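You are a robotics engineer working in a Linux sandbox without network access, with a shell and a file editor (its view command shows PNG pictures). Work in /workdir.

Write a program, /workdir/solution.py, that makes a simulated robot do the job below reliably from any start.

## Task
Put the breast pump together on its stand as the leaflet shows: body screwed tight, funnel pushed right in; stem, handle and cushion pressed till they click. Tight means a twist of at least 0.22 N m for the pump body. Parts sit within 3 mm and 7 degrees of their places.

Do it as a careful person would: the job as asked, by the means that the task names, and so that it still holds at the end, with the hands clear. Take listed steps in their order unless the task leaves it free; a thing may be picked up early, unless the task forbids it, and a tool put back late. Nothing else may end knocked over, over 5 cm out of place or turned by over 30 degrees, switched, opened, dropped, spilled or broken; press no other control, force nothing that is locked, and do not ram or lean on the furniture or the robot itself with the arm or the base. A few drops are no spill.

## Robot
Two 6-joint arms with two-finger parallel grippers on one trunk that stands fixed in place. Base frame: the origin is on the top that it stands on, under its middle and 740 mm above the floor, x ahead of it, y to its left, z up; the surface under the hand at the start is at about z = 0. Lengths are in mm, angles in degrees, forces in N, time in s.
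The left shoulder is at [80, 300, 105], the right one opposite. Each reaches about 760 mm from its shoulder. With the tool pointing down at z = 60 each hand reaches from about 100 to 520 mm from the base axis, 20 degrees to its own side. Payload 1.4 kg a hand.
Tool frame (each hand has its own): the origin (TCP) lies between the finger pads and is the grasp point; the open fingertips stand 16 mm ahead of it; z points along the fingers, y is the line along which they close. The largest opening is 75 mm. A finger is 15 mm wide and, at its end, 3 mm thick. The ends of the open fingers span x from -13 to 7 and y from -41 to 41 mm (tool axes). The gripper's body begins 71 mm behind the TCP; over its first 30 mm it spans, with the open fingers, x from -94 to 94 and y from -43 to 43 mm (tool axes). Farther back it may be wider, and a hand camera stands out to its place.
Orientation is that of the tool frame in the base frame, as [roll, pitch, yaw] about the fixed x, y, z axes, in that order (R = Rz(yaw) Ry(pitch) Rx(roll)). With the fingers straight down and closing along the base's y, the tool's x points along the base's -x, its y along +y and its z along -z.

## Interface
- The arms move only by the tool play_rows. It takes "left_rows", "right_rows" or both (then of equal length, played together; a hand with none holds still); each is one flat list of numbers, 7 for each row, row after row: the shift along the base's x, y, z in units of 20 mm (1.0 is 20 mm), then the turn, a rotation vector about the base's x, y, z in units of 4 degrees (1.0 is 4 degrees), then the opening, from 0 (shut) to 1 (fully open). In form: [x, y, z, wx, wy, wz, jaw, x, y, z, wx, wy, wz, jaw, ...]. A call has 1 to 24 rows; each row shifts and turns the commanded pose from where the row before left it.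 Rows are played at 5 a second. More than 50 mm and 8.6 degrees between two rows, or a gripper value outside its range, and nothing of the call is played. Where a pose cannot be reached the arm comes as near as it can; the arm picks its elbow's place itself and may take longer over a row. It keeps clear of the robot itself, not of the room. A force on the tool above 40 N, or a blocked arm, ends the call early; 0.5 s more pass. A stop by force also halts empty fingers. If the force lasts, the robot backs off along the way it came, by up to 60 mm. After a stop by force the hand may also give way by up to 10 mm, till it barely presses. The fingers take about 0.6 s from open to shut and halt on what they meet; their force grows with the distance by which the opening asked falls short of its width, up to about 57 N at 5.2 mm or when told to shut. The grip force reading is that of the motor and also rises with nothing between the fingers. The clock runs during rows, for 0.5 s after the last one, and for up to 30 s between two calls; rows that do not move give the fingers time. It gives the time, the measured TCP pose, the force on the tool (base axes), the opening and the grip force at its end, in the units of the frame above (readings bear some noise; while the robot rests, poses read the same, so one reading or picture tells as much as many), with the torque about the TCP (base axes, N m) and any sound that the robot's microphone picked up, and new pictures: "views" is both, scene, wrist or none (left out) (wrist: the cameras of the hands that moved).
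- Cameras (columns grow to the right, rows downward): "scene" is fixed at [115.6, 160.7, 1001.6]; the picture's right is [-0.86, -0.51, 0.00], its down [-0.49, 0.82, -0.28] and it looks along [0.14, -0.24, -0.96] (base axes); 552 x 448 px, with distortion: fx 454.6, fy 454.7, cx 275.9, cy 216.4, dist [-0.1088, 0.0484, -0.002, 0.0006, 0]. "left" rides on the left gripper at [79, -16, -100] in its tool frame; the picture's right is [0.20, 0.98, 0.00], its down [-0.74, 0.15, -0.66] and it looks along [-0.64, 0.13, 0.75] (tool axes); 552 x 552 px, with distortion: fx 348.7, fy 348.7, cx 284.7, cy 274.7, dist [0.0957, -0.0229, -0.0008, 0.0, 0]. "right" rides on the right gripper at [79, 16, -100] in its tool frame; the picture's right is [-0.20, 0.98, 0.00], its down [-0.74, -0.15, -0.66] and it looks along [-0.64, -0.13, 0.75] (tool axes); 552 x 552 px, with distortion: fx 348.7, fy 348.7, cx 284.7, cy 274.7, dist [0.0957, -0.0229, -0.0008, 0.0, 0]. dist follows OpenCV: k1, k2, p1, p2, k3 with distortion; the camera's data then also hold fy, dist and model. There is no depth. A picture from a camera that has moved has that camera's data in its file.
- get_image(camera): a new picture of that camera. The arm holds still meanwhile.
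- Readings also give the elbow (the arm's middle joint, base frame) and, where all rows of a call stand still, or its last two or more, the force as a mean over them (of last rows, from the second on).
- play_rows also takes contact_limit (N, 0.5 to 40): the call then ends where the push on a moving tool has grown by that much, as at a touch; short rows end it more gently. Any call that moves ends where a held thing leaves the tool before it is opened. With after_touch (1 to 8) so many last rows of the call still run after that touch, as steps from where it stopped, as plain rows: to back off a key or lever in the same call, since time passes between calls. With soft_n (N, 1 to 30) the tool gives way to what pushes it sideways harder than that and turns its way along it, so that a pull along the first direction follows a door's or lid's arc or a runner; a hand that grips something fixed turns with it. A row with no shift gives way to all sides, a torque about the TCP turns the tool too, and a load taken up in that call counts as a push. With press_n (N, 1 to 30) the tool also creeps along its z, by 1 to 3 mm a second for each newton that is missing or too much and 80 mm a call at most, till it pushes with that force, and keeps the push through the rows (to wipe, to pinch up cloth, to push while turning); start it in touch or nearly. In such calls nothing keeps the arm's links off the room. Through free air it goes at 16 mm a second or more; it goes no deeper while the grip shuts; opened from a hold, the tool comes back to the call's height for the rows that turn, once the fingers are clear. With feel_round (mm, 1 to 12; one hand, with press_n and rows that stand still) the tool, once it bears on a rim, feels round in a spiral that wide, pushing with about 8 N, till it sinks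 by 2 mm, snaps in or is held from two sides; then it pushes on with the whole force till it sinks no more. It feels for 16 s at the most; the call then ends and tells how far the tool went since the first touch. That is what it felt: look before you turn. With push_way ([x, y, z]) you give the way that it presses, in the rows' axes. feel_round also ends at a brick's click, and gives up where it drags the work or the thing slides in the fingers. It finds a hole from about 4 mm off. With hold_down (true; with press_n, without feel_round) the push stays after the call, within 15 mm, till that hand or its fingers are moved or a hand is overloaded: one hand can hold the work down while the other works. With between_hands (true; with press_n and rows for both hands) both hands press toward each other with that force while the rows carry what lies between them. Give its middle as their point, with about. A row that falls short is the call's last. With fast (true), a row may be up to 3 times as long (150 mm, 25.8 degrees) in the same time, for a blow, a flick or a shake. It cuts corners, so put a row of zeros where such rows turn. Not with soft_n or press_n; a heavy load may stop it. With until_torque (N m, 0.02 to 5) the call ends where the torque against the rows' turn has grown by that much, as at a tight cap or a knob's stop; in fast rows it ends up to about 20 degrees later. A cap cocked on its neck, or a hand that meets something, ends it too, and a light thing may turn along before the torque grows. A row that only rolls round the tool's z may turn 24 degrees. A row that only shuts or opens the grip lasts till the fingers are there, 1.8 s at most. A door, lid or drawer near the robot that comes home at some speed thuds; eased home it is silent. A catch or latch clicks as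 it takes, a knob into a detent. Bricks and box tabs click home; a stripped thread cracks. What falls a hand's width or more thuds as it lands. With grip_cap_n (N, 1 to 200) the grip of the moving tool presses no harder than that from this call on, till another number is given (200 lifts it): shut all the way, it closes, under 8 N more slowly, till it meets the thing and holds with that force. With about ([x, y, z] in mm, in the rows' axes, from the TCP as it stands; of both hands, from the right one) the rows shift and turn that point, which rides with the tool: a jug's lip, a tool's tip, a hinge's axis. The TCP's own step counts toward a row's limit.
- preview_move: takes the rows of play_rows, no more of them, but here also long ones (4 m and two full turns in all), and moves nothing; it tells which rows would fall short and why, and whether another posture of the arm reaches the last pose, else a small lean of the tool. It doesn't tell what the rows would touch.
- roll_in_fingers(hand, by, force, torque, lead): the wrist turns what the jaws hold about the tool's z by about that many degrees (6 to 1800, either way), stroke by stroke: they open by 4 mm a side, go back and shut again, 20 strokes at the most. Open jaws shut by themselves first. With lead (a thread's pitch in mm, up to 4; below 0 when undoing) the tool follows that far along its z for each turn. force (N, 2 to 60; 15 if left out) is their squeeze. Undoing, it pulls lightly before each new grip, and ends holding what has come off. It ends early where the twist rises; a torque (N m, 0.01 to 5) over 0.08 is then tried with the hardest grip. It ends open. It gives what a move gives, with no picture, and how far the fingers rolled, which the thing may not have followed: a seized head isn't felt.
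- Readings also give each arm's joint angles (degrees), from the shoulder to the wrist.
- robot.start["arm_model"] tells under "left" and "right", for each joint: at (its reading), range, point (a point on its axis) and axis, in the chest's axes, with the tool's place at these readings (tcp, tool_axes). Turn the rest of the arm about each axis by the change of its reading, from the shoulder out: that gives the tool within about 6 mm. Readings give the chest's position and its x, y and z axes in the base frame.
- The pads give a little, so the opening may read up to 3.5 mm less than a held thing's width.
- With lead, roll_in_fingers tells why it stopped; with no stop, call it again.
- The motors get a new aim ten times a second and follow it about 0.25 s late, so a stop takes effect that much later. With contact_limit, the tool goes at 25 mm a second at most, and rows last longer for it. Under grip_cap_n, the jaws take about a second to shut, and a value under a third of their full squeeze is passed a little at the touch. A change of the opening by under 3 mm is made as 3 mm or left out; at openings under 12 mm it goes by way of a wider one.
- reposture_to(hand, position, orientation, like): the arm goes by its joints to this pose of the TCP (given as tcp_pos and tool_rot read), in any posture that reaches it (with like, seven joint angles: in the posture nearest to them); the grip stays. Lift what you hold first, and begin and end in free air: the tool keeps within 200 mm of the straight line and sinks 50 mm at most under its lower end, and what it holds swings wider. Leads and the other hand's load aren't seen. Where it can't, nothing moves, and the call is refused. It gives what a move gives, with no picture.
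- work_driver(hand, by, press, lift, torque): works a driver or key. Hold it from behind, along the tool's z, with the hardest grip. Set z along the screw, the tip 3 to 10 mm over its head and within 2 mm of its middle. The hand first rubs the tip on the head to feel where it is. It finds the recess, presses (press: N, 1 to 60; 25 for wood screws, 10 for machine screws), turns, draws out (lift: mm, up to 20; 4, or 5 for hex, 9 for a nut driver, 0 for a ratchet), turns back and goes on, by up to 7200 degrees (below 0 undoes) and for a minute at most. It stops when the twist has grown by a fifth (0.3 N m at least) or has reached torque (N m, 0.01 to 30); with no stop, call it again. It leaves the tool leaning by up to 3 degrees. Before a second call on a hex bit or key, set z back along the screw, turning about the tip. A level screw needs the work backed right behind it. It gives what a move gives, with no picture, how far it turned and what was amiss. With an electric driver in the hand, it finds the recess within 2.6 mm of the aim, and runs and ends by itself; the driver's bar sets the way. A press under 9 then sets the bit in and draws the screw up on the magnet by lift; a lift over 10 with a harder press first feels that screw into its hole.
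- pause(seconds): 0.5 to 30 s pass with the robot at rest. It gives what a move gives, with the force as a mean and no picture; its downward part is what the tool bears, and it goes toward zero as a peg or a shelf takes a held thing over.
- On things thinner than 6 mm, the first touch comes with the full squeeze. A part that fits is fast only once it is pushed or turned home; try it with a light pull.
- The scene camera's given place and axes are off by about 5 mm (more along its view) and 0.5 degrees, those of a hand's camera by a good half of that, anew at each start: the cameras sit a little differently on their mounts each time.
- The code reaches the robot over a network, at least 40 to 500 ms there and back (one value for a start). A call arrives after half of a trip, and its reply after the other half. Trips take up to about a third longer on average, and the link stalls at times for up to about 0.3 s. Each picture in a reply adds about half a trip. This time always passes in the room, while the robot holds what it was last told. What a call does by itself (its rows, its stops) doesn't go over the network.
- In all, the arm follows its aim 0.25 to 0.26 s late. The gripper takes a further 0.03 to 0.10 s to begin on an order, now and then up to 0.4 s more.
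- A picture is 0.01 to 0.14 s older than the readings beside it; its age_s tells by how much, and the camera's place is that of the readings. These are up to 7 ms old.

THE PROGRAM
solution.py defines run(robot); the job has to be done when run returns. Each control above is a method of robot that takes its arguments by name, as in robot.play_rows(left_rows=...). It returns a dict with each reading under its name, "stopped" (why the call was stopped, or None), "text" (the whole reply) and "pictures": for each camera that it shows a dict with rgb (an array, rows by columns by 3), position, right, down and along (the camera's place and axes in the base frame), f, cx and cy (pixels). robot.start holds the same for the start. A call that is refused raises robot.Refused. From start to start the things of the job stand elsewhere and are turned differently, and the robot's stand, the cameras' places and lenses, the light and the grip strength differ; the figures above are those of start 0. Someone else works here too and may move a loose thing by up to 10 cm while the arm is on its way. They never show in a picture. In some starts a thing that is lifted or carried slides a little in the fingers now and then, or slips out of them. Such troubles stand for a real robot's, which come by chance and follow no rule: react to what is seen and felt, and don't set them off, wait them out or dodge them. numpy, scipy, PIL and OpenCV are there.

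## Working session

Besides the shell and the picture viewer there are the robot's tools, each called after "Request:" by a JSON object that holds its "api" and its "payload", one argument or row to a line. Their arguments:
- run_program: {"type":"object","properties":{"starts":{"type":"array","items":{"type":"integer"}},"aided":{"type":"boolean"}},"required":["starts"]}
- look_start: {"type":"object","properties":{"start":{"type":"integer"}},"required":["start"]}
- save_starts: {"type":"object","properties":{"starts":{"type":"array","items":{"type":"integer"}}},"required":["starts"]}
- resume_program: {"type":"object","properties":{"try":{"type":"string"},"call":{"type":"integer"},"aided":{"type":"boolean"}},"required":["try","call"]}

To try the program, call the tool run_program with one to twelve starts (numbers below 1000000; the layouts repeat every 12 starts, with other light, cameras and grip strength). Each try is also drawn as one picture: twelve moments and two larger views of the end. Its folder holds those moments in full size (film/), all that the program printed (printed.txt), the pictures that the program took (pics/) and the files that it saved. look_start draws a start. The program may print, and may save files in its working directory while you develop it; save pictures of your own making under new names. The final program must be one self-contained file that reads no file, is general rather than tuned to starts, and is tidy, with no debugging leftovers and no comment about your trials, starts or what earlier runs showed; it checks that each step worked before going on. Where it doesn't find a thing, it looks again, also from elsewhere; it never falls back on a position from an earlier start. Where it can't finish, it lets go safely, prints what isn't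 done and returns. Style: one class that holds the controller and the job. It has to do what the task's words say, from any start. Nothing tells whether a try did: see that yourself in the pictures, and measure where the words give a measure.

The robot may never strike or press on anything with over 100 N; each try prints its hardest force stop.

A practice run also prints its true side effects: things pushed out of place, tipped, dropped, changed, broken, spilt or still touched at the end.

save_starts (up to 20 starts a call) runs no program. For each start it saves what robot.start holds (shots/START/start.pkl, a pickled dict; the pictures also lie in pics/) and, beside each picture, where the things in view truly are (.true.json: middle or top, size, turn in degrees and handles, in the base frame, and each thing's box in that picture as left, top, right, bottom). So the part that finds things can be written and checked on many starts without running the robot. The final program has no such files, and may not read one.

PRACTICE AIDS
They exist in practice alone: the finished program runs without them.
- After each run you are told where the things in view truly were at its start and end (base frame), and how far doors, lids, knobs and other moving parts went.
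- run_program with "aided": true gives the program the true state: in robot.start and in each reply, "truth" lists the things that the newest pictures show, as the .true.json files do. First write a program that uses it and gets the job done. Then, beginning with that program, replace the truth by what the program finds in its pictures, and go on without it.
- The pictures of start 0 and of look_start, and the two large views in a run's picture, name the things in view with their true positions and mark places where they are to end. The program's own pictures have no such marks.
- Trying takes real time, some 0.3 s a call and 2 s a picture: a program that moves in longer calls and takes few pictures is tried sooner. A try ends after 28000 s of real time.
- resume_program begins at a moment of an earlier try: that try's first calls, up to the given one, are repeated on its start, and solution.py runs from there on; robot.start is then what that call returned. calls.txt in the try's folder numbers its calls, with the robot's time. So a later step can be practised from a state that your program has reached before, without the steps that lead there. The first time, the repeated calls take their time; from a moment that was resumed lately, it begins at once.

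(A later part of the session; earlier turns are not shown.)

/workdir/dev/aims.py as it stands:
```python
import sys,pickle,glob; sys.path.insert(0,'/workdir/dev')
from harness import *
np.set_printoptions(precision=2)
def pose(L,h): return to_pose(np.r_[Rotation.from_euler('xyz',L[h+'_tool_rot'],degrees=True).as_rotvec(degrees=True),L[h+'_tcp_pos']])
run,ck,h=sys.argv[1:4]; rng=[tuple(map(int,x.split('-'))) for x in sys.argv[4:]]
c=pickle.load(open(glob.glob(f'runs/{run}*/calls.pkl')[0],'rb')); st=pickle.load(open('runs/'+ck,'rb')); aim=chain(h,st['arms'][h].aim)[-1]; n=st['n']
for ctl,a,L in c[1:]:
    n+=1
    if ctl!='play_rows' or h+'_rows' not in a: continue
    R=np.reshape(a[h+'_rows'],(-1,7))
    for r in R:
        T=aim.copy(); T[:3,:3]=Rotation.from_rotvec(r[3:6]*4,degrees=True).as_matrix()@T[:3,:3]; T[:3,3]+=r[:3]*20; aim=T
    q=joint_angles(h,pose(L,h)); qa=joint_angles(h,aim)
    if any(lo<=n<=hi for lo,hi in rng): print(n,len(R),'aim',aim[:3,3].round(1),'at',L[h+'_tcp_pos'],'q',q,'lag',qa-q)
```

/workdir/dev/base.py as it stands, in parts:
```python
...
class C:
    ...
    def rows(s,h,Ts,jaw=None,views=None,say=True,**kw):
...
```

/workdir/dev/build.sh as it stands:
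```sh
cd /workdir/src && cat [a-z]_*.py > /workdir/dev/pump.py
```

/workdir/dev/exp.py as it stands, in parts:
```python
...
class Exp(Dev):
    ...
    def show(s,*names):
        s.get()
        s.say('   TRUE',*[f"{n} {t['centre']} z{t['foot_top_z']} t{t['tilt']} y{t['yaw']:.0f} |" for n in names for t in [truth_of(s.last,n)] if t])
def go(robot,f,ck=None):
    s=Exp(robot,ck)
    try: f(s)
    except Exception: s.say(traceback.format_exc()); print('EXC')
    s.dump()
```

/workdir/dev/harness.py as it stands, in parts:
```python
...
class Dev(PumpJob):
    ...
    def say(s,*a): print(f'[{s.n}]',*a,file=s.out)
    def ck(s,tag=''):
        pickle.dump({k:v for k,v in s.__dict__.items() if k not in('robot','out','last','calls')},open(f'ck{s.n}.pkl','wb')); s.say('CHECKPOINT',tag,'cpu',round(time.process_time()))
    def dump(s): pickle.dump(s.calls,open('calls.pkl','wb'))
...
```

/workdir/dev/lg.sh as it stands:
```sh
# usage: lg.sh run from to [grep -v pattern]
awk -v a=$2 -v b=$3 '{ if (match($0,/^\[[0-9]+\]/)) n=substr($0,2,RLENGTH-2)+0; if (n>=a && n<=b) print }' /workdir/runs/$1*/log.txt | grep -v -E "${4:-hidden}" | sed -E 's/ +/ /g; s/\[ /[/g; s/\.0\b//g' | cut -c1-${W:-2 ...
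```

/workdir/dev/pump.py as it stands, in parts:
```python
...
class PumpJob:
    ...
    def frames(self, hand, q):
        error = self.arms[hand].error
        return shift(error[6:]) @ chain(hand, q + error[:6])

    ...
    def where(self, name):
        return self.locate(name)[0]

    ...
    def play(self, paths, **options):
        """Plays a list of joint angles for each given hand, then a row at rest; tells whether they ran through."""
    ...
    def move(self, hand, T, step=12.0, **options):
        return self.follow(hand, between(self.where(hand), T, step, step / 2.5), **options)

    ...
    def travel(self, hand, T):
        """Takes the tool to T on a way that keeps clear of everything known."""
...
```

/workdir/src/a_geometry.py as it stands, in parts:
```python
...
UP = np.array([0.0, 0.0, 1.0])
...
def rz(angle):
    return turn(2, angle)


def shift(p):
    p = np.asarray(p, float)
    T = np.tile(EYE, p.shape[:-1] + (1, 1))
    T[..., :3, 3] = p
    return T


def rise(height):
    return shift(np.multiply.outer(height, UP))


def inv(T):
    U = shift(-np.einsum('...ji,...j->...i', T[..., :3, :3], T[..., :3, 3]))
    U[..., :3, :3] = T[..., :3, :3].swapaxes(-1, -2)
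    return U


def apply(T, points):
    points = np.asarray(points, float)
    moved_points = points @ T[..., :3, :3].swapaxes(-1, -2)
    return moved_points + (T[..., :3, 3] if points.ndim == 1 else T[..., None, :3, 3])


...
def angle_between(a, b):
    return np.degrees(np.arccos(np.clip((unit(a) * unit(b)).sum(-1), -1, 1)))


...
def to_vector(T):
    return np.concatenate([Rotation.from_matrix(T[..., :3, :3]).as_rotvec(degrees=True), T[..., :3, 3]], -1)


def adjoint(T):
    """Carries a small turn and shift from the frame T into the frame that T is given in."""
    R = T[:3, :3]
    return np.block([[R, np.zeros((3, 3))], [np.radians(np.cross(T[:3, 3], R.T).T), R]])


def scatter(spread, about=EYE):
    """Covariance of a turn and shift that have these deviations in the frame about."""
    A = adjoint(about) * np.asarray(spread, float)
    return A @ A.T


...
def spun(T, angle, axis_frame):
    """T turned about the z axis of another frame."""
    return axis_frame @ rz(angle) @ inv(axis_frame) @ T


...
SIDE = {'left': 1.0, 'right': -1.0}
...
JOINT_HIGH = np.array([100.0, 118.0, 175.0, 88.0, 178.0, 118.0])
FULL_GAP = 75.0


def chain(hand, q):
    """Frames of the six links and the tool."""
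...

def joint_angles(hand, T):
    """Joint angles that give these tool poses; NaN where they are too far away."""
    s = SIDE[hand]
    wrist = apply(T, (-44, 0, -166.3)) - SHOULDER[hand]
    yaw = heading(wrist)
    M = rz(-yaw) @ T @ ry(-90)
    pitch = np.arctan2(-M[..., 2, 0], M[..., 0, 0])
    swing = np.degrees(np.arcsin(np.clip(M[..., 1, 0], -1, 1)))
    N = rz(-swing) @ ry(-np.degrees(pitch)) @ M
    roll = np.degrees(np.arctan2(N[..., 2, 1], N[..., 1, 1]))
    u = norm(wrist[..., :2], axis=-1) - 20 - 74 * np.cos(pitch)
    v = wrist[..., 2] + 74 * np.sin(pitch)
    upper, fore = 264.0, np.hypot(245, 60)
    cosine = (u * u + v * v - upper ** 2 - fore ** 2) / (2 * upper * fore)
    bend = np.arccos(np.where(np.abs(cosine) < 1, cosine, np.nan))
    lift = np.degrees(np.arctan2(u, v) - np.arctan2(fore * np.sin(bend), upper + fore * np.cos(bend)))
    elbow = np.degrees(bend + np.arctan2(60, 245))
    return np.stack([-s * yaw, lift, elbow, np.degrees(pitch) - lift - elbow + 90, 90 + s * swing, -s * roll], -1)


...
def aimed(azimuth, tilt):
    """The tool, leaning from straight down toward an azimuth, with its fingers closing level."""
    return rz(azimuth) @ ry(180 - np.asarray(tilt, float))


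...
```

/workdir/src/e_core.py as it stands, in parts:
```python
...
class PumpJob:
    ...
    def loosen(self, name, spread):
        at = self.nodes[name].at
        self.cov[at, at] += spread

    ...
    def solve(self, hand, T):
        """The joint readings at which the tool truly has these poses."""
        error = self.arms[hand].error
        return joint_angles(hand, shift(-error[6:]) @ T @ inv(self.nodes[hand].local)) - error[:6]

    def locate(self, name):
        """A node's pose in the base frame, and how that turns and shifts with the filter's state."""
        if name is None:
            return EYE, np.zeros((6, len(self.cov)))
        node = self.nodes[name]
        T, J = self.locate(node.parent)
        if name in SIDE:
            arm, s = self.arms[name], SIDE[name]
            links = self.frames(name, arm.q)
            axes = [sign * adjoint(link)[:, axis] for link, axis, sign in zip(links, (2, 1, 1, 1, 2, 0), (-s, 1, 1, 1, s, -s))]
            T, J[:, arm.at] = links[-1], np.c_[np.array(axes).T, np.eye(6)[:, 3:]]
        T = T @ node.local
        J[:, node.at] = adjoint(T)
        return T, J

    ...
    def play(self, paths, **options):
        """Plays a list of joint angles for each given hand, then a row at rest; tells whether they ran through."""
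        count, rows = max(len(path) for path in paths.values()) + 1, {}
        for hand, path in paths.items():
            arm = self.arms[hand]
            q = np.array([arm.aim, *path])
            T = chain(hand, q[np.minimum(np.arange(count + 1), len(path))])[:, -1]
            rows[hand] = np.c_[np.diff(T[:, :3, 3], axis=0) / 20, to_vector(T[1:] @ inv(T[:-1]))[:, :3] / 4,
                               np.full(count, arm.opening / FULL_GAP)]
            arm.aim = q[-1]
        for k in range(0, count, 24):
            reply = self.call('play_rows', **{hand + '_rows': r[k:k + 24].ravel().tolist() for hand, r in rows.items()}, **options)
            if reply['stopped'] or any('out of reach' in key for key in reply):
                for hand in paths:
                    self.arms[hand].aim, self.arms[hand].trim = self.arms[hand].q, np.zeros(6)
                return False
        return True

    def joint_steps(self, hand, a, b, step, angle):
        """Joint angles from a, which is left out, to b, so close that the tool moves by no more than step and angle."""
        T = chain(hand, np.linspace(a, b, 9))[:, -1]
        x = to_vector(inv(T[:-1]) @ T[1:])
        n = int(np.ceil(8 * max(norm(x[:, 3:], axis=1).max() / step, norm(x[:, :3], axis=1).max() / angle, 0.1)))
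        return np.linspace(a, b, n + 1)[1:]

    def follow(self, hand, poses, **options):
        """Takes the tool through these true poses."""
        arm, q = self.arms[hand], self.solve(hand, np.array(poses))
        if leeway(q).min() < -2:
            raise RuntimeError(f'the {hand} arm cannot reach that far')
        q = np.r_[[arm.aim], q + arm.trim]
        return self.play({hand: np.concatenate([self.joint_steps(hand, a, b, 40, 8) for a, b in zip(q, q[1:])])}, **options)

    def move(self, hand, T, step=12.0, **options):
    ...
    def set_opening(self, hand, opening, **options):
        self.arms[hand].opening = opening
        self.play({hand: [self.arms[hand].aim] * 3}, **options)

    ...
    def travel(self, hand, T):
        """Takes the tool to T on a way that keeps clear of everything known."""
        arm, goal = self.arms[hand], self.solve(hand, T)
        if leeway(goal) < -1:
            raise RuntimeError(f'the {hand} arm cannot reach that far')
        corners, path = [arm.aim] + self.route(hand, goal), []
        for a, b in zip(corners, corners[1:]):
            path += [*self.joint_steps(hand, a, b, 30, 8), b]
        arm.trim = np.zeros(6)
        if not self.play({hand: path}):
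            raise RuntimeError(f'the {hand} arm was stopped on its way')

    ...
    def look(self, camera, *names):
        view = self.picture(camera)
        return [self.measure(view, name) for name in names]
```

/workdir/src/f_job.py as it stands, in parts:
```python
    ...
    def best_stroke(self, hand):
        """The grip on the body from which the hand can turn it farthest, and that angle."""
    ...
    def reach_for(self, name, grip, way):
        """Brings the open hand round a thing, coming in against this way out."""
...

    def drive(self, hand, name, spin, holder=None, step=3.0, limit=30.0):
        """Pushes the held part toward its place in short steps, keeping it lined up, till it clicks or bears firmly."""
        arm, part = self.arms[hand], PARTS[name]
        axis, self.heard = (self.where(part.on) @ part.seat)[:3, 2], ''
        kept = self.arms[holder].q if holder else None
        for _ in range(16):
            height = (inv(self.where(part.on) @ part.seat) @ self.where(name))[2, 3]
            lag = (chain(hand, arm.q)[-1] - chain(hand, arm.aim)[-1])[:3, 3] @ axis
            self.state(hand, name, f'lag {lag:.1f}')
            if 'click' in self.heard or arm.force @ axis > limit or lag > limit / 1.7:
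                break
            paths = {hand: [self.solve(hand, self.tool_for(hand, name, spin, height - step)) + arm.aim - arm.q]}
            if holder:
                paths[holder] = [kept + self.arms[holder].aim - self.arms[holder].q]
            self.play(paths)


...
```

```bash
cd /workdir; W=220 sh dev/lg.sh 016 150 500 | grep -v -E "^\[[0-9]+\] (left|right) " | sed -E 's/rel \[[^]]*\] tilt [0-9.]+ //'
```

```text
[279] stroke 80
[286] CHECKPOINT cpu 2
[287] z0 lag [0.1 -0.1 0.2] [-0.4 1.2 -0.2] F [1.2 -2. 4.2] T [0.16, 0.12, -0.03] gap 50.4 56.6
[288] z1 lag [-0. -0.4 0.2] [-0.3 1.4 2.3] F [1.2 -1.8 5.6] T [0.26, 0.3, -0.01] gap 50.4 57.1
[289] z2 lag [-0.1 -0.7 0.3] [1. 1. 4.5] F [-0.9 0. 7.3] T [0.25, 0.24, 0.02] gap 50.4 56.7
[290] z3 lag [-0.4 -1.5 0.1] [3.4 0.1 7.2] F [-3.7 2.7 6.8] T [0.26, 0.19, 0.05] gap 50.4 56.7
[291] z4 lag [-0.8 -2.5 -0. ] [4.9 -1.1 9.8] F [-0.3 0.9 10.9] T [0.39, 0.27, 0.01] gap 50.4 56.8
[292] z5 lag [-1. -3.2 -0.1] [7.6 -2.8 13.1] F [-3.7 2.6 6.6] T [0.26, 0.09, 0] gap 50.4 56.8
[293] a=10 lag [-1.3 -3.2 0.8] [8.3 -2.9 12.4] F [-3. 4. 10.2] T [0.37, 0.12, 0.06] gap 50.4 56.9
[294] a=20 lag [-1.7 -3.2 0.5] [8.9 -3.5 12.8] F [-1.1 0.3 9. ] T [0.3, 0.06, 0.08] gap 50.4 56.5
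[295] TRUE stand [407, -46, 12] z[0, 24] t0 y-99 | bottle [408, -47, 53] z[5, 102] t1 y83 | body [409, -58, 136] z[89, 184] t1 y86 |
[296] a=30 lag [-1.9 -3. 0.4] [9.8 -4.3 12.4] F [-3.3 3.2 9.2] T [0.33, -0.01, 0.17] gap 50.2 56.3
[297] a=40 lag [-2.1 -3. 0.5] [9.8 -5.2 12.2] F [-1.1 1.4 4.1] T [-0.04, -0.19, 0.1] gap 50.2 56.9
[298] TRUE stand [407, -46, 12] z[0, 24] t0 y-99 | bottle [409, -47, 54] z[5, 102] t2 y79 | body [407, -57, 136] z[89, 184] t2 y66 |
[299] a=50 lag [-2.2 -3.4 -0. ] [9.1 -6. 11.1] F [-4.3 3.8 2.5] T [0.05, -0.15, 0.13] gap 50.2 56.5
[300] a=60 lag [-2.5 -3. -0.2] [8.9 -6.4 10.1] F [-1. 0.9 6. ] T [0, -0.17, 0.07] gap 50.2 56.5
[301] TRUE stand [407, -46, 12] z[0, 24] t0 y-99 | bottle [408, -47, 53] z[4, 102] t2 y76 | body [402, -56, 136] z[88, 184] t2 y46 |
[302] a=70 lag [-2.6 -2.9 -0.5] [7.9 -6.5 9. ] F [-2.4 1.9 3.2] T [-0.02, -0.2, 0.08] gap 50.2 56
[303] a=80 lag [-2.8 -2.6 -0.4] [6.6 -6.6 8.3] F [2.5 -0.2 5.6] T [0.04, -0.23, 0.04] gap 50.2 56.1
[304] TRUE stand [407, -46, 12] z[0, 24] t0 y-99 | bottle [408, -47, 53] z[4, 102] t1 y73 | body [399, -53, 136] z[88, 183] t1 y26 |
[305] eased lag [-0.2 -0.2 0. ] [0.3 -0.5 1.2] F [1.9 1. 3.5] T [0.1, 0.03, 0.01] gap 50.2 56.3
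[309] TRUE stand [407, -46, 12] z[0, 24] t0 y-99 | bottle [407, -46, 53] z[5, 101] t0 y73 | body [398, -51, 136] z[89, 183] t0 y26 |
[309] CHECKPOINT cpu 2
[309] stroke 140
[316] CHECKPOINT cpu 3
[317] z0 lag [0. -0.1 -0.2] [-0.1 -0.3 1.3] F [0.5 -6.9 5.4] T [0.01, 0.19, -0.01] gap 48.6 56.7
[318] z1 lag [0.3 -0.5 -0.3] [0.1 -0.2 3.7] F [-0.9 -3.1 5.6] T [0.02, 0.22, -0.03] gap 48.6 57
[319] z2 lag [0.7 -1.1 -0.1] [1.6 0.5 6.3] F [-1.8 -2.8 8.7] T [0.02, 0.36, -0.05] gap 48.6 56.7
[320] z3 lag [1. -2. -0.] [2.9 1.9 8.7] F [-0.9 -3.3 7.6] T [0.06, 0.24, -0.04] gap 48.6 57
[321] z4 lag [1.6 -2.8 0.1] [4.3 3.1 10.9] F [-1.9 4.5 4.5] T [0.04, 0, 0.02] gap 48.6 56.8
[322] z5 lag [2. -3.6 0.3] [5.6 4.5 13.3] F [-0.9 -2.1 9. ] T [0.16, 0.1, -0.03] gap 48.6 56.6
[323] a=10 lag [1.1 -3.5 1.5] [5.6 6. 12.8] F [-1.4 -3.1 8.4] T [0.25, 0.03, 0.05] gap 48.6 56.7
[324] a=20 lag [0.9 -3.2 2.2] [6.4 5.2 11.6] F [-0.7 -1.8 9. ] T [0.3, 0.01, 0.03] gap 48.6 56.5
[325] TRUE stand [407, -46, 12] z[0, 24] t0 y-99 | bottle [408, -46, 53] z[4, 101] t1 y72 | body [399, -46, 135] z[88, 183] t1 y6 |
[326] a=30 lag [0.4 -2.8 2.2] [6.8 4.6 10.9] F [0.1 -2.3 8.5] T [0.36, 0.15, 0.09] gap 48.6 56.8
[327] a=40 lag [0. -2.6 2.4] [7.3 3.7 9.8] F [0.1 -0.9 6.4] T [0.3, -0.01, 0.09] gap 48.6 57.2
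[328] TRUE stand [407, -46, 12] z[0, 24] t0 y-99 | bottle [408, -46, 53] z[4, 101] t1 y64 | body [400, -44, 135] z[88, 183] t1 y-14 |
[329] a=50 lag [-0.5 -2.4 1.5] [7.5 1.8 9.4] F [0.8 -1.4 4.5] T [0.25, -0.05, 0.09] gap 48.6 57
[330] a=60 lag [-0.7 -2.4 1.1] [8. 0.4 9.1] F [0.6 -1.5 3.3] T [0.14, -0.06, 0.09] gap 48.6 57
[331] TRUE stand [407, -47, 12] z[0, 24] t0 y-99 | bottle [408, -47, 53] z[4, 102] t1 y42 | body [401, -42, 136] z[88, 184] t1 y-35 |
[332] a=70 lag [-1. -2.5 0.9] [7.8 -0.3 8.6] F [0.5 -0.8 3.2] T [0.08, -0.09, 0.08] gap 48.6 57.7
[333] a=80 lag [-1. -2.5 0.9] [7.5 -0.9 8. ] F [-1. 0.8 1. ] T [-0.01, -0.17, 0.08] gap 48.6 57.6
[334] TRUE stand [407, -47, 12] z[0, 24] t0 y-99 | bottle [407, -47, 53] z[5, 102] t1 y21 | body [401, -40, 136] z[88, 184] t1 y-55 |
[335] eased lag [-0. -0.1 0.1] [1.5 0.3 0.7] F [-1.2 1.7 -0.5] T [0.02, 0.02, 0.03] gap 48.6 56.9
[339] TRUE stand [407, -47, 12] z[0, 24] t0 y-99 | bottle [407, -47, 53] z[5, 101] t0 y21 | body [401, -38, 136] z[89, 183] t0 y-55 |
[339] CHECKPOINT cpu 3
```

```bash
cd /workdir; cat >> dev/aims.py <<'E'
    if any(lo<=n<=hi for lo,hi in rng):
        links=chain(h,q); s=SIDE[h]; F=np.array(L[h+'_ft_force']); M=np.array(L[h+'_wrist_torque']); p=links[-1,:3,3]
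        f=lambda F,M: np.array([sg*l[:3,ax]@(np.cross(p-l[:3,3],F)/1000+M) for l,ax,sg in zip(links,(2,1,1,1,2,0),(-s,1,1,1,s,-s))])
        print('      tau',-f(F,M),'per 10N',-f(10*UP,np.zeros(3)))
E
sed -i "s/'aim',aim\[:3,3\].round(1),'at',L\[h+'_tcp_pos'\],'q',q,/'F',L[h+'_ft_force'],/" dev/aims.py; python dev/aims.py 016 012_start0/ck278.pkl left 286-294 316-322 | paste - - | sed -E 's/ +/ /g'
```

```text
286 4 F [2.1, -2.1, 1.4] lag [-0.01 0.27 -0.96 0.68 -0.2 0.05]	 tau [ 0.02 0.43 1.11 0.79 -0. -0.08] per 10N [-0. 4.61 4. 1.48 -0.19 -0.04]
287 2 F [1.2, -2.0, 4.2] lag [-0.03 0.2 -0.29 0.04 -0.29 -0.03]	 tau [-0.3 1.56 1.89 0.86 0.05 0.01] per 10N [-0. 4.61 4. 1.48 -0.19 -0.04]
288 2 F [1.2, -1.8, 5.6] lag [-0.05 0.43 -0.19 0.02 -0.38 0.02]	 tau [-0.21 2.02 2.24 0.85 0.03 -0. ] per 10N [-0. 4.6 4.01 1.49 -0.19 -0.04]
289 2 F [-0.9, 0.0, 7.3] lag [-0.02 0.35 0.22 -0.03 -0.54 0.08]	 tau [-0.29 3.07 2.47 0.62 -0.05 0.02] per 10N [-0. 4.62 4.01 1.49 -0.19 -0.04]
290 2 F [-3.7, 2.7, 6.8] lag [ 0.04 0.48 0.14 0.83 -0.66 0.61]	 tau [-0.29 3.16 1.6 -0.15 -0.12 0.09] per 10N [-0. 4.63 4.03 1.51 -0.19 -0.04]
291 2 F [-0.3, 0.9, 10.9] lag [-0.05 0.86 -0.38 2.08 -0.92 1.01]	 tau [ 0.21 4.63 3.77 1.01 -0.33 0.14] per 10N [-0. 4.62 4.03 1.51 -0.19 -0.04]
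292 2 F [-3.7, 2.6, 6.6] lag [-0.07 0.65 0.25 2.32 -1.19 1.33]	 tau [-0.38 3.13 1.59 -0.1 -0.12 0.15] per 10N [-0. 4.63 4.02 1.5 -0.19 -0.04]
293 3 F [-3.0, 4.0, 10.2] lag [-0.13 0.58 0.16 2.47 -1.62 0.43]	 tau [ 0.41 4.75 2.91 0.32 -0.35 0.16] per 10N [-0. 4.64 4.09 1.57 -0.06 -0.04]
294 3 F [-1.1, 0.3, 9.0] lag [ 0.04 0.61 0.12 2.72 -0.97 0.43]	 tau [-0.19 4. 3.27 0.99 0.01 0.01] per 10N [-0. 4.63 4.11 1.59 0.09 -0.04]
316 4 F [-0.8, 0.9, -0.2] lag [ 0. 0.1 -0.25 0.36 0.11 0.2 ]	 tau [ 0.06 0.02 -0.17 -0.19 0.03 0.02] per 10N [-0. 4.48 2.64 0.19 -1.33 -0.04]
317 2 F [0.5, -6.9, 5.4] lag [-0.05 0.2 -0.1 0.26 -0.09 0.36]	 tau [-2.21 1.9 2.12 1.14 -0.15 -0.21] per 10N [-0. 4.48 2.65 0.19 -1.33 -0.04]
318 2 F [-0.9, -3.1, 5.6] lag [-0.14 0.19 0.18 0.08 -0.6 0.47]	 tau [-1.41 2.24 1.65 0.39 -0.28 -0. ] per 10N [-0. 4.48 2.65 0.19 -1.34 -0.04]
319 2 F [-1.8, -2.8, 8.7] lag [-0.1 -0.33 1.33 -0.84 -1.3 0.27]	 tau [-1.64 3.61 2.3 0.25 -0.52 0.08] per 10N [-0. 4.48 2.64 0.18 -1.34 -0.03]
320 2 F [-0.9, -3.3, 7.6] lag [-0.1 0.06 0.69 -0.36 -2.24 0.38]	 tau [-1.49 3.08 2.17 0.42 -0.55 0.03] per 10N [-0. 4.48 2.66 0.19 -1.35 -0.04]
321 2 F [-1.9, 4.5, 4.5] lag [-0.12 0.02 0.75 -0.51 -3.26 0.29]	 tau [ 0.92 2.29 0.54 -0.82 -0.76 0.22] per 10N [-0. 4.48 2.65 0.18 -1.35 -0.03]
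322 2 F [-0.9, -2.1, 9.0] lag [-0.1 0.08 0.77 -0.63 -4.09 0.22]	 tau [-1.06 3.75 2.38 0.23 -0.98 0.09] per 10N [-0. 4.48 2.66 0.19 -1.34 -0.04]
```

```bash
cd /workdir; cat > solution.py <<'E'
import sys; sys.path.insert(0,'/workdir/dev')
from exp import *
def f(s):
    h='left'; a=s.arms[h]; D=[]
    def rec(tag):
        D.append((a.q,a.aim,a.force,a.torque)); s.say(tag,'lag',a.aim-a.q,'F',a.force,[float(x) for x in a.torque],'at',s.where(h)[:3,3])
    def tau(F):
        links=s.frames(h,a.q); p=apply(links[-1],(0,0,15)); g=SIDE[h]
        return np.array([sg*l[:3,ax]@(np.cross(p-l[:3,3],F)/1000) for l,ax,sg in zip(links,(2,1,1,1,2,0),(-g,1,1,1,g,-g))])
    K=np.array([80,80,80,10,10,10.])
    for T in (shift((330,70,0))@aimed(-40,10),shift((330,70,0))@aimed(-10,35)):
        T=T@shift((-6,0,-15.5)); a.opening=0
        s.travel(h,rise(25)@T); s.move(h,rise(-4)@T,4); q0=a.q; rec('touch')
        for F in (4,8,12,16,20,24,28):
            if not s.play({h:[q0+np.degrees(tau(-F*UP)/K)]*2}): break
            rec(f'F{F}')
            if a.force[2]>27: break
        mid=(q0+a.aim)/2; s.play({h:[(mid+a.aim)/2,mid]}); rec('half')
        for j in range(6):
            for g in (1,-1):
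                s.play({h:[mid+g*np.eye(6)[j]*(1,1,1,3,3,3)[j]]}); rec(f'j{j} {g}')
        s.play({h:[(mid+q0)/2,q0]}); s.move(h,rise(25)@T)
    pickle.dump(D,open('D.pkl','wb'))
def run(robot): go(robot,f,'/workdir/runs/016_start0/ck339.pkl')
E
sed -i 's/^    h=.left.; a=s.arms\[h\]; D=\[\]/&/' solution.py
```

```text
(no output)
```

Request:
{"api": "resume_program", "payload": {
  "try": "016_start0",
  "call": 339,
  "aided": true
}}

```text
start 0: the program ran to its end; ended at 490 s after 39 calls; force stops 0; side effects: none; picture: runs/017_start0/film.png
truly, at the start (base frame, mm): pump stand middle [407.0, -47.0, 12.0], turned -99.0 degrees; milk collecting bottle middle [405.0, 180.0, 52.0], turned -90.0 degrees; duckbill valve middle [316.0, 194.0, 23.0], turned -164.0 degrees; pump diaphragm middle [294.0, -163.0, 15.0], turned -10.0 degrees; pump funnel middle [354.0, -282.0, 39.0], turned -91.0 degrees; pump body middle [395.0, 285.0, 51.0], turned -90.0 degrees; pull stem middle [276.0, -338.0, 21.0], turned -91.0 degrees; pump handle middle [415.0, -355.0, 56.0], turned -91.0 degrees; funnel cushion middle [339.0, -384.0, 19.0], turned -91.0 degrees; blue drying tray middle [348.0, -334.0, 53.0], turned -91.0 degrees; grey drying tray middle [350.0, 240.0, 16.0], turned -90.0 degrees; folded blue t-shirt middle [594.0, 344.0, 30.0], turned 91.0 degrees; folded grey t-shirt middle [598.0, 351.0, 10.0], turned 89.0 degrees; yellow whale t-shirt middle [604.0, -447.0, 33.0], its own corners (two of the hem, then the upper outer ends) [[692.0, -412.0, 13.0], [610.0, -407.0, 2.0], [527.0, -379.0, 4.0], [639.0, -539.0, 1.0]], the middle of its top edge [523.0, -485.0, 6.0], 21% lying open; breast pump leaflet middle [621.0, 5.0,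 133.0], turned -87.0 degrees
truly, at the end (base frame, mm): pump stand middle [407.0, -47.0, 12.0], turned -99.0 degrees; milk collecting bottle middle [407.0, -47.0, 53.0], turned 21.0 degrees; pump diaphragm middle [294.0, -163.0, 15.0], turned -10.0 degrees; pump funnel middle [354.0, -282.0, 39.0], turned -91.0 degrees; pump body middle [401.0, -38.0, 136.0], turned -55.0 degrees; pull stem middle [276.0, -338.0, 21.0], turned -91.0 degrees; pump handle middle [415.0, -355.0, 56.0], turned -91.0 degrees; funnel cushion middle [339.0, -384.0, 19.0], turned -91.0 degrees; grey drying tray middle [350.0, 240.0, 16.0], turned -90.0 degrees; blue drying tray middle [348.0, -334.0, 53.0], turned -91.0 degrees; breast pump leaflet middle [621.0, 5.0, 133.0], turned -87.0 degrees; folded blue t-shirt middle [594.0, 344.0, 30.0], turned 91.0 degrees; folded grey t-shirt middle [598.0, 351.0, 10.0], turned 89.0 degrees; yellow whale t-shirt middle [604.0, -447.0, 33.0], its own corners (two of the hem, then the upper outer ends) [[692.0, -412.0, 13.0], [610.0, -407.0, 2.0], [527.0, -379.0, 4.0], [639.0, -539.0, 1.0]], the middle of its top edge [523.0, -485.0, 6.0], 21% lying open
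```

```bash
cd /workdir; W=220 sh dev/lg.sh 017 150 500
```

```text
[342] touch lag [-0.1 0.4 0.6 -0.9 0. -0. ] F [0.8 -1.9 13.2] [0.18, 0.02, 0.01] at [332.4 67.1 17.1]
[343] F4 lag [0. 0.8 0.9 -0.2 0. 0. ] F [0.8 -1.9 17.9] [0.21, 0.01, -0.01] at [332.1 67.4 16.6]
[344] F8 lag [-0. 1.3 0.9 0. 0.1 -0. ] F [0.8 -0.5 27.9] [0.19, -0.05, 0.01] at [329.7 68.9 11.9]
[345] half lag [-0.1 0.5 1.1 -0.5 0.1 0.1] F [-2.1 1.8 16.6] [0.01, -0.06, -0.01] at [331.4 66.3 16.4]
[346] j0 1 lag [0.1 0.8 0.8 -0.2 -0.8 -0. ] F [2.2 0.8 19.2] [0.13, 0.07, 0] at [329.9 64.9 16.6]
[347] j0 -1 lag [-0.3 0.8 0.7 -0.1 1.1 0.1] F [0.1 -3.7 18.8] [0.26, -0.01, -0.07] at [332.8 68.3 16.3]
[348] j1 1 lag [-0. 1. 1.2 -0.9 0.5 -0. ] F [-0.9 0.5 25.8] [0.08, -0.1, 0] at [329.7 67.4 13.7]
[349] j1 -1 lag [0.1 0.2 0.4 0.3 0.4 -0.1] F [0.8 -0.9 10.2] [0.07, 0.01, 0.02] at [332. 66.7 17.4]
[350] j2 1 lag [-0. 1. 0.9 0.5 0.3 -0.1] F [-0.2 1.1 25.4] [0.14, -0.01, -0.01] at [329.8 68. 14.3]
[351] j2 -1 lag [-0. 0.2 0.7 -1.1 0.2 -0.2] F [-3.3 1.8 10.8] [-0.01, -0.02, 0] at [332. 66.1 17.2]
[352] j3 1 lag [0. 0.7 0.9 2.3 0.3 -0. ] F [0.4 0.7 19.1] [0.08, -0.08, 0] at [330.2 68. 16.2]
[353] j3 -1 lag [-0.2 0.5 1.1 -3.4 0.2 -0.2] F [-4.1 3.4 19.2] [0.05, -0.01, -0.02] at [331.5 65.5 16.3]
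[354] j4 1 lag [-0.2 0.5 1.1 -0.5 2.3 -0.3] F [-3.3 0.4 19.4] [0, -0.01, 0] at [332.6 68. 16.2]
[355] j4 -1 lag [-0. 0.7 0.9 -0.3 -1.9 0.2] F [2. 1.3 19.8] [0.17, 0.03, 0.04] at [330.2 65. 16.3]
[356] j5 1 lag [0. 0.6 0.9 -0.3 -0. 0.6] F [-0.2 2.1 18.8] [0.15, -0.01, -0.05] at [330.9 66.3 16. ]
[357] j5 -1 lag [0.1 0.7 0.9 -0.2 0.9 -0.6] F [-2. 0.8 19. ] [0.07, 0, 0.05] at [332.2 67.1 16.2]
[361] touch lag [-0.2 0.5 0.6 -1.2 -0.6 0.1] F [-7.5 2.9 19.2] [0.1, 0.05, 0.09] at [326.4 71.5 16.5]
[362] F4 lag [-0.3 0.8 0.4 2.5 -1.4 0.1] F [-6.9 2.3 20.7] [0.06, -0.06, 0] at [325.2 72.1 14.5]
[363] F8 lag [-0.4 1.3 0.9 4.5 -2.2 0.2] F [-8.9 3.3 34.6] [0.16, -0.1, 0.03] at [322.4 74.5 9.4]
[364] half lag [-0.2 0.7 0.7 2.2 -1.2 0.2] F [-7.4 0.7 22.2] [0.2, -0.04, 0.03] at [325.7 72.1 14.7]
[365] j0 1 lag [0. 0.8 0.4 2.6 -2.3 0.2] F [-4.1 2.7 21.1] [0.12, 0, 0.05] at [324.5 70.9 15.1]
[366] j0 -1 lag [-0.4 0.7 0.8 2. -0. 0.2] F [-8.6 0.8 22.4] [0.12, -0.15, 0.07] at [326.1 73.4 13.7]
[367] j1 1 lag [-0.3 1.2 0.6 2.3 -1.3 0.4] F [-10.1 3.5 30.1] [0.06, -0.12, 0.07] at [324.8 72.5 11.5]
[368] j1 -1 lag [-0.1 0.3 0.4 2.6 -1. 0.3] F [-1.2 -0.5 9.7] [0.11, -0.04, -0.01] at [326. 71.8 16.8]
[369] j2 1 lag [-0.2 1. 0.6 3.6 -1.2 0.3] F [-6.7 0.4 22.8] [0.22, -0.08, -0.01] at [324.6 72.7 12.5]
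[370] j2 -1 lag [-0.3 0.5 0.5 1.2 -1.4 0.2] F [-4.2 0.3 18.3] [0.14, 0.02, 0] at [326.2 71.5 16.7]
[371] j3 1 lag [-0.2 0.9 0.6 5. -1.2 0.3] F [-3.8 -0.3 21.9] [0.15, -0.05, -0.02] at [324.6 72.9 14.7]
[372] j3 -1 lag [-0.3 0.6 0.9 -1. -1.2 0.1] F [-11.5 4.7 21.2] [0.13, -0.1, 0.12] at [325.9 71.4 15.1]
[373] j4 1 lag [-0.4 0.7 0.5 2.4 1. 0.3] F [-10.6 -0.3 21.4] [0.14, -0.07, -0.01] at [326.3 73.1 14.6]
[374] j4 -1 lag [-0.2 0.6 0.6 2.3 -3.6 0.4] F [-5.7 4.8 20.8] [0.03, -0.1, 0.05] at [324.2 71.1 13.3]
[375] j5 1 lag [-0.3 0.9 0.2 2.5 -1.7 0.9] F [-5.5 2.9 22. ] [0.17, -0.04, 0] at [324.9 72. 14.1]
[376] j5 -1 lag [-0.3 0.8 0.4 2.8 -0.9 -0.5] F [-8.6 1.6 20.3] [0.13, -0.08, 0.07] at [325.6 72.4 14.2]
```

```bash
cd /workdir; python - <<'E'
p='src/a_geometry.py'; s=open(p).read()
s=s.replace("FULL_GAP = 75.0\n","STIFFNESS = np.radians([280.0, 280.0, 280.0, 15.0, 15.0, 15.0])  # N m per degree\nFULL_GAP = 75.0\n")
s=s.replace('''def joint_angles(''','''def joint_axes(hand, links):
    """The turn and shift that a degree of each joint gives, as columns."""
    s = SIDE[hand]
    return np.array([sign * adjoint(link)[:, axis] for link, axis, sign in zip(links, (2, 1, 1, 1, 2, 0), (-s, 1, 1, 1, s, -s))]).T


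def joint_give(hand, q, point, force, twist=0.0):
    """How far beyond q the soft joints have to aim for the tool to exert this force at a point, and a twist about z."""
    axes = joint_axes(hand, chain(hand, q))
    return ((np.cross(point, force) / 1000 + twist * UP) @ axes[:3] + force @ np.degrees(axes[3:]) / 1000) / STIFFNESS


def joint_angles(''')
open(p,'w').write(s)
p='src/e_core.py'; s=open(p).read()
a=s.index("            arm, s = self.arms[name], SIDE[name]"); b=s.index("        T = T @ node.local")
s=s[:a]+'''            arm = self.arms[name]
            links = self.frames(name, arm.q)
            T, J[:, arm.at] = links[-1], np.c_[joint_axes(name, links), np.eye(6)[:, 3:]]
'''+s[b:]
open(p,'w').write(s)
p='src/f_job.py'; s=open(p).read()
s=s.replace('''    def drive(''','''    def bearing(self, hand, T, way, force, twist=0.0):
        """Joint aims at which the tool stays on the line through T along way and pushes along it."""
        arm = self.arms[hand]
        q = self.solve(hand, shift((self.where(hand) - T)[:3, 3] @ way * way) @ T)
        return q + joint_give(hand, q, apply(chain(hand, q)[-1], (0, 0, 8)), force * way, twist)

    def drive(''')
open(p,'w').write(s)
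E
sh dev/build.sh
cat > solution.py <<'E'
import sys; sys.path.insert(0,'/workdir/dev')
from exp import *
def f(s):
    h='left'; a=s.arms[h]
    def rec(tag,T): s.say(tag,'lag',a.aim-a.q,'F',a.force,[float(x) for x in a.torque],'off',(s.where(h)-T)[:3,3],to_vector(s.where(h)@inv(T))[:3])
    grip=s.best_stroke(h); s.say('stroke',grip.angle,angle_between(grip.pose[:3,2],-UP))
    s.reach_for('body',grip,20*UP); s.set_opening(h,0,grip_cap_n=200); s.ck()
    T0,axis=s.where(h),s.where('body'); T=spun(T0,-30,axis); s.follow(h,spun(T0,[-10,-20,-30],axis)); s.say(a.q)
    for F in (5,10,15,20,25,28):
        if not s.play({h:[s.bearing(h,T,-UP,F)]*2}): break
        rec(f'F{F}',T)
        if F%10==0: s.show('bottle','body')
        if norm((s.where(h)-T)[:2,3])>15 or a.force[2]>32: break
    for b in range(10,70,10):
        P=spun(T,-b,axis)
        if not s.play({h:[s.bearing(h,spun(T,c,axis),-UP,F,-.3) for c in (5-b,-b)]}): break
        rec(f'a={b}',P); s.show('bottle','body')
        if norm((s.where(h)-P)[:2,3])>15 or a.torque[2]>.5: break
    for F in (F*.6,F*.3,0): s.play({h:[s.bearing(h,P,-UP,F)]}); rec(f'F{F}',P)
    turned = -to_vector(s.where(h) @ inv(T0))[2]
    s.nodes['body'].local = s.nodes['body'].local @ rz(-turned); s.loosen('body', scatter((0.3, 0.3, 4, 0.2, 0.2, 0.5))); s.loosen('bottle', scatter((0.7, 0.7, 0, 0.5, 0.5, 0)))
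    a.trim=np.zeros(6); s.set_opening(h,75); s.move(h,rise(20)@s.where(h)); s.look(h,'body'); s.show('stand','bottle','body'); s.ck()
def run(robot): go(robot,f,'/workdir/runs/016_start0/ck339.pkl')
E
```

```text
(no output)
```

Request:
{"api": "resume_program", "payload": {
  "try": "016_start0",
  "call": 339,
  "aided": true
}}

```text
start 0: the program ran to its end; ended at 459 s after 18 calls; force stops 1, the hardest at 40 N; side effects: pump body is still touched; picture: runs/018_start0/film.png
truly, at the start (base frame, mm): pump stand middle [407.0, -47.0, 12.0], turned -99.0 degrees; milk collecting bottle middle [405.0, 180.0, 52.0], turned -90.0 degrees; duckbill valve middle [316.0, 194.0, 23.0], turned -164.0 degrees; pump diaphragm middle [294.0, -163.0, 15.0], turned -10.0 degrees; pump funnel middle [354.0, -282.0, 39.0], turned -91.0 degrees; pump body middle [395.0, 285.0, 51.0], turned -90.0 degrees; pull stem middle [276.0, -338.0, 21.0], turned -91.0 degrees; pump handle middle [415.0, -355.0, 56.0], turned -91.0 degrees; funnel cushion middle [339.0, -384.0, 19.0], turned -91.0 degrees; blue drying tray middle [348.0, -334.0, 53.0], turned -91.0 degrees; grey drying tray middle [350.0, 240.0, 16.0], turned -90.0 degrees; folded blue t-shirt middle [594.0, 344.0, 30.0], turned 91.0 degrees; folded grey t-shirt middle [598.0, 351.0, 10.0], turned 89.0 degrees; yellow whale t-shirt middle [604.0, -447.0, 33.0], its own corners (two of the hem, then the upper outer ends) [[692.0, -412.0, 13.0], [610.0, -407.0, 2.0], [527.0, -379.0, 4.0], [639.0, -539.0, 1.0]], the middle of its top edge [523.0, -485.0, 6.0], 21% lying open; breast pump leaflet middle [621.0, 5.0, 133.0], turned -87.0 degrees
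truly, at the end (base frame, mm): milk collecting bottle middle [417.0, -54.0, 53.0], turned -7.0 degrees; pump diaphragm middle [294.0, -163.0, 15.0], turned -10.0 degrees; pump funnel middle [354.0, -282.0, 39.0], turned -91.0 degrees; pump body middle [418.0, -45.0, 136.0], turned -84.0 degrees; pull stem middle [276.0, -338.0, 21.0], turned -91.0 degrees; pump handle middle [415.0, -355.0, 56.0], turned -91.0 degrees; funnel cushion middle [339.0, -384.0, 19.0], turned -91.0 degrees; breast pump leaflet middle [621.0, 5.0, 133.0], turned -87.0 degrees; blue drying tray middle [348.0, -334.0, 53.0], turned -91.0 degrees; grey drying tray middle [350.0, 240.0, 16.0], turned -90.0 degrees; yellow whale t-shirt middle [604.0, -447.0, 33.0], its own corners (two of the hem, then the upper outer ends) [[692.0, -412.0, 13.0], [610.0, -407.0, 2.0], [527.0, -379.0, 4.0], [639.0, -539.0, 1.0]], the middle of its top edge [523.0, -485.0, 6.0], 21% lying open
EXC
```

```bash
cd /workdir; W=220 sh dev/lg.sh 018 150 500
```

```text
[339] stroke 110 49.00000000009963
[341] left body q0.64 s0.86 sur1 [-0.1 -0. 0.3 -0.1 0.5 -0.6] e[2.1 0.8 1.7] t0
[343] left body q0.64 s0.92 sur2 [-0.2 0. 0. 0.4 0.8 0.2] e[1.9 1.1 1.6] t0
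[347] CHECKPOINT cpu 2
[348] [48.5 13.6 87.6 31.4 104.6 20.4]
[349] F5 lag [0. 0.3 0.1 3.3 -0.6 -0.2] F [-1.7 2.3 4.9] [-0.03, -0.03, 0.02] off [0.6 0.3 -2.8] [0.2 0. 0.2]
[350] F10 lag [0.1 0.7 0.8 5.8 -0.9 -0.2] F [-2.6 0.7 15. ] [0.1, 0.15, -0.03] off [0.6 0.8 -5.3] [0.3 0.2 0.2]
[351] TRUE bottle [407, -47, 52] z[4, 100] t0 y-7 | body [406, -37, 135] z[88, 182] t0 y-84 |
[352] F15 lag [-0. 1.2 0.8 8.8 -1.4 -0.1] F [-3.3 2.1 18.6] [0.1, 0.06, 0.05] off [-0.2 1.4 -9.7] [0.7 0.2 0.1]
[353] F20 lag [-0. 1.5 1.2 11.5 -1.9 0. ] F [-3.9 1.3 24.8] [0.32, 0.04, 0.07] off [-0.3 2.1 -16. ] [1.1 0.3 0. ]
[354] TRUE bottle [408, -47, 52] z[4, 101] t1 y-7 | body [407, -38, 135] z[87, 182] t1 y-84 |
[355] F25 lag [-0.1 2. 1.9 15.3 -2.8 0.4] F [-6.6 5.8 30.2] [0.12, -0.04, 0.01] off [3.1 0.5 -18.6] [0.9 -0.8 0.1]
[356] ! play_rows stopped in row 3 (left hand): the force on the tool passed its limit at 40 N (the readings are from after the stop); the commanded pose is now the measured one ['stops so far: 1, the hardest at 40 N', '
[357] Traceback (most recent call last):
 File "/workdir/dev/exp.py", line 28, in go
 try: f(s)
 ~^^^
 File "solution.py", line 16, in f
 if not s.play({h:[s.bearing(h,spun(T,c,axis),-UP,F,-.3) for c in (5-b,-b)]}): break
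 ~~~~~~^^^^^^^^^^^^^^^^^^^^^^^^^^^^^^^^^^^^^^^^^^^^^^^^^^^^^^^^^^^^^^^
 File "/workdir/dev/pump.py", line 760, in play
 reply = self.call('play_rows', **{hand + '_rows': r[k:k + 24].ravel().tolist() for hand, r in rows.items()}, **options)
 File "/workdir/dev/harness.py", line 57, in call
 s.n+=1; L=s.last=super().call(control,**a); s.calls.append((control,a,s.strip(L))); s.note(L)
 ~~~~~~~~~~~~^^^^^^^^^^^^^
 File "/workdir/dev/pump.py", line 737, in call
 reply = getattr(self.robot, control)(**arguments)
 ~~~~~~~~~~~~^^
Refused: row 1 steps farther than a row can; nothing moved
```

```bash
cd /workdir; python - <<'E'
p='src/a_geometry.py'; s=open(p).read()
s=s.replace("[280.0, 280.0, 280.0, 15.0, 15.0, 15.0]","[360.0, 360.0, 360.0, 19.0, 19.0, 19.0]")
open(p,'w').write(s)
p='src/e_core.py'; s=open(p).read()
a=s.index("        count, rows = max(len(path)"); b=s.index("        for k in range(0, count, 24):")
s=s[:a]+'''        ways, rows = {}, {}
        for hand, path in paths.items():
            q = [self.arms[hand].aim, *path]
            ways[hand] = np.concatenate([q[:1]] + [self.joint_steps(hand, a, b, 40, 7.5) for a, b in zip(q, q[1:])])
        count = max(len(q) for q in ways.values())
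        for hand, q in ways.items():
            arm, T = self.arms[hand], chain(hand, q[np.minimum(np.arange(count + 1), len(q) - 1)])[:, -1]
            rows[hand] = np.c_[np.diff(T[:, :3, 3], axis=0) / 20, to_vector(T[1:] @ inv(T[:-1]))[:, :3] / 4,
                               np.full(count, arm.opening / FULL_GAP)]
            arm.aim = q[-1]
'''+s[b:]
s=s.replace('''        q = np.r_[[arm.aim], q + arm.trim]
        return self.play({hand: np.concatenate([self.joint_steps(hand, a, b, 40, 8) for a, b in zip(q, q[1:])])}, **options)
''','''        return self.play({hand: q + arm.trim}, **options)
''').replace("path += [*self.joint_steps(hand, a, b, 30, 8), b]","path += [*self.joint_steps(hand, a, b, 30, 7), b]")
open(p,'w').write(s)
E
sh dev/build.sh
cat > solution.py <<'E'
import sys; sys.path.insert(0,'/workdir/dev')
from exp import *
def f(s):
    h='left'; a=s.arms[h]
    def rec(tag,T): s.say(tag,'lag',a.aim-a.q,'F',a.force,[float(x) for x in a.torque],'off',(s.where(h)-T)[:3,3],to_vector(s.where(h)@inv(T))[:3])
    T0,axis=s.where(h),s.where('body'); T=spun(T0,-20,axis); s.follow(h,spun(T0,[-10,-20],axis)); s.say(a.q)
    for F in (7,14,20,24,27):
        if not s.play({h:[s.bearing(h,T,-UP,F)]*2}): return
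        rec(f'F{F}',T)
        if norm((s.where(h)-T)[:2,3])>15 or a.force[2]>28: break
    s.show('stand','bottle','body')
    for b in range(10,80,10):
        P=spun(T,-b,axis)
        if not s.play({h:[s.bearing(h,spun(T,c,axis),-UP,F,-.3) for c in (5-b,-b)]}): return
        rec(f'a={b}',P); s.show('stand','bottle','body')
        if norm((s.where(h)-P)[:2,3])>15 or a.torque[2]>.5: break
    for F in (F*.7,F*.4,F*.2,0,0): s.play({h:[s.bearing(h,P,-UP,F)]}); rec(f'F{F}',P)
    turned = -to_vector(s.where(h) @ inv(T0))[2]
    s.nodes['body'].local = s.nodes['body'].local @ rz(-turned); s.loosen('body', scatter((0.3, 0.3, 4, 0.2, 0.2, 0.5))); s.loosen('bottle', scatter((0.7, 0.7, 0, 0.5, 0.5, 0)))
    a.trim=np.zeros(6); s.set_opening(h,75); s.move(h,rise(20)@s.where(h)); s.look(h,'body'); s.show('stand','bottle','body'); s.ck()
def run(robot): go(robot,f,'/workdir/runs/018_start0/ck347.pkl')
E
```

```text
(no output)
```

Request:
{"api": "resume_program", "payload": {
  "try": "018_start0",
  "call": 347,
  "aided": true
}}

```text
start 0: the program ran to its end; ended at 470 s after 22 calls; force stops 0; side effects: none; picture: runs/019_start0/film.png
truly, at the start (base frame, mm): pump stand middle [407.0, -47.0, 12.0], turned -99.0 degrees; milk collecting bottle middle [405.0, 180.0, 52.0], turned -90.0 degrees; duckbill valve middle [316.0, 194.0, 23.0], turned -164.0 degrees; pump diaphragm middle [294.0, -163.0, 15.0], turned -10.0 degrees; pump funnel middle [354.0, -282.0, 39.0], turned -91.0 degrees; pump body middle [395.0, 285.0, 51.0], turned -90.0 degrees; pull stem middle [276.0, -338.0, 21.0], turned -91.0 degrees; pump handle middle [415.0, -355.0, 56.0], turned -91.0 degrees; funnel cushion middle [339.0, -384.0, 19.0], turned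 -91.0 degrees; blue drying tray middle [348.0, -334.0, 53.0], turned -91.0 degrees; grey drying tray middle [350.0, 240.0, 16.0], turned -90.0 degrees; folded blue t-shirt middle [594.0, 344.0, 30.0], turned 91.0 degrees; folded grey t-shirt middle [598.0, 351.0, 10.0], turned 89.0 degrees; yellow whale t-shirt middle [604.0, -447.0, 33.0], its own corners (two of the hem, then the upper outer ends) [[692.0, -412.0, 13.0], [610.0, -407.0, 2.0], [527.0, -379.0, 4.0], [639.0, -539.0, 1.0]], the middle of its top edge [523.0, -485.0, 6.0], 21% lying open; breast pump leaflet middle [621.0, 5.0, 133.0], turned -87.0 degrees
truly, at the end (base frame, mm): pump stand middle [400.0, -34.0, 12.0], turned -106.0 degrees; pump diaphragm middle [294.0, -163.0, 15.0], turned -10.0 degrees; pump funnel middle [354.0, -282.0, 39.0], turned -91.0 degrees; pump body middle [413.0, -31.0, 138.0], turned -104.0 degrees; pull stem middle [276.0, -338.0, 21.0], turned -91.0 degrees; pump handle middle [415.0, -355.0, 56.0], turned -91.0 degrees; funnel cushion middle [339.0, -384.0, 19.0], turned -91.0 degrees; breast pump leaflet middle [621.0, 5.0, 133.0], turned -87.0 degrees; blue drying tray middle [348.0, -334.0, 53.0], turned -91.0 degrees; grey drying tray middle [350.0, 240.0, 16.0], turned -90.0 degrees; yellow whale t-shirt middle [604.0, -447.0, 33.0], its own corners (two of the hem, then the upper outer ends) [[692.0, -412.0, 13.0], [610.0, -407.0, 2.0], [527.0, -379.0, 4.0], [639.0, -539.0, 1.0]], the middle of its top edge [523.0, -485.0, 6.0], 21% lying open
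```

```bash
cd /workdir; W=220 sh dev/lg.sh 019 150 500 | sed -E 's/z\[0, 24\] t0 //'
```

```text
[348] [50.9 16.6 82.9 36.8 113.3 29.8]
[349] F7 lag [-0. 0.4 -0. 3.3 -1. -0.2] F [1.2 -0.9 7.7] [0.04, 0.01, -0.05] off [0. 0.4 -2.7] [0.2 0. 0.2]
[350] F14 lag [-0. 1.1 0.4 6.1 -1.6 -0.2] F [-2.2 0. 14.3] [0.09, 0.21, 0] off [-0.5 1. -5.3] [0.3 0.1 0.1]
[351] F20 lag [-0.1 1.4 0.7 8.3 -2.4 -0.1] F [-2.8 1.8 19.4] [0.11, 0.16, 0.02] off [-1. 2.2 -9.5] [0.9 0.2 0. ]
[352] F24 lag [-0.2 1.2 1.4 9.7 -3.2 0.1] F [-4.6 1.2 22.5] [0.33, -0.01, 0.03] off [-0.3 1.8 -15.3] [1.5 0.2 -0. ]
[353] F27 lag [-0.1 1.9 1.5 11.4 -3.7 0.4] F [-5.7 0.8 30.1] [0.21, 0.12, 0.07] off [1. 2.2 -16.8] [1.2 -0.5 -0. ]
[354] TRUE stand [407, -47, 12] y-100 | body [407, -38, 135] z[87, 183] t1 y-74 |
[355] a=10 lag [0. 1.8 1.5 13.3 -4.4 -1.4] F [-5.3 1. 27.1] [0.25, -0.06, 0.49] off [5. 2.4 -17.1] [0.3 -1.2 1.8]
[356] TRUE body [412, -37, 136] z[87, 185] t3 y-82 |
[357] a=20 lag [0.1 1.7 1.2 15.1 -3.2 -1.7] F [-2.8 1.3 25.9] [0.1, -0.15, 0.49] off [7.6 0.5 -17.2] [-0.4 -1.6 2.1]
[358] TRUE body [416, -38, 136] z[86, 186] t4 y-91 |
[359] a=30 lag [0.2 1.4 1.7 15.1 -1.6 -2. ] F [-4.3 2.3 24.7] [0.03, -0.11, 0.56] off [8.8 -1.1 -17.4] [-0.6 -1.2 2.2]
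[360] TRUE stand [410, -43, 12] y-107 | bottle [412, -44, 54] z[3, 104] t5 y-23 | body [419, -39, 136] z[86, 187] t5 y-101 |
[361] F18.9 lag [-0.1 1.2 1. 11.6 -0.9 -1. ] F [-0.8 1.1 19.1] [0.03, -0.11, 0.21] off [7.7 -2.9 -14.2] [-1.1 -1.7 1.6]
[362] F10.8 lag [0.2 0.9 0.6 8.2 -0.6 -0.4] F [-2.9 2.3 12.3] [0.03, -0.04, 0.19] off [10. -3.2 -6.3] [-1.8 -2.4 1.2]
[363] F5.4 lag [0.3 0.2 -0.1 5.9 -0.5 -0.2] F [-1.2 -0.7 0. ] [-0.28, -0.32, 0.12] off [10. -3.6 -2.2] [-1.6 -2.1 0.9]
[364] F0 lag [0.3 -0.2 -0.3 2.3 -0.2 0.1] F [-1.1 0.3 0. ] [-0.16, -0.22, 0.05] off [7.4 -2.6 0.4] [-1.1 -1.5 0.4]
[365] F0 lag [0.2 -0.2 -0.2 1.4 -0.2 0.1] F [-2.4 2.5 -1.2] [-0.15, -0.22, 0.01] off [4.8 -1.3 0.7] [-0.5 -0.8 0.3]
[368] left body q0.66 s0.84 sur69 [-5.3 1. 1.3 -6.6 -1.1 1.4] e[-1. -4.4 -0.4] t6
[369] TRUE stand [400, -34, 12] y-106 | body [413, -31, 138] z[87, 188] t6 y-104 |
[369] CHECKPOINT cpu 2
```

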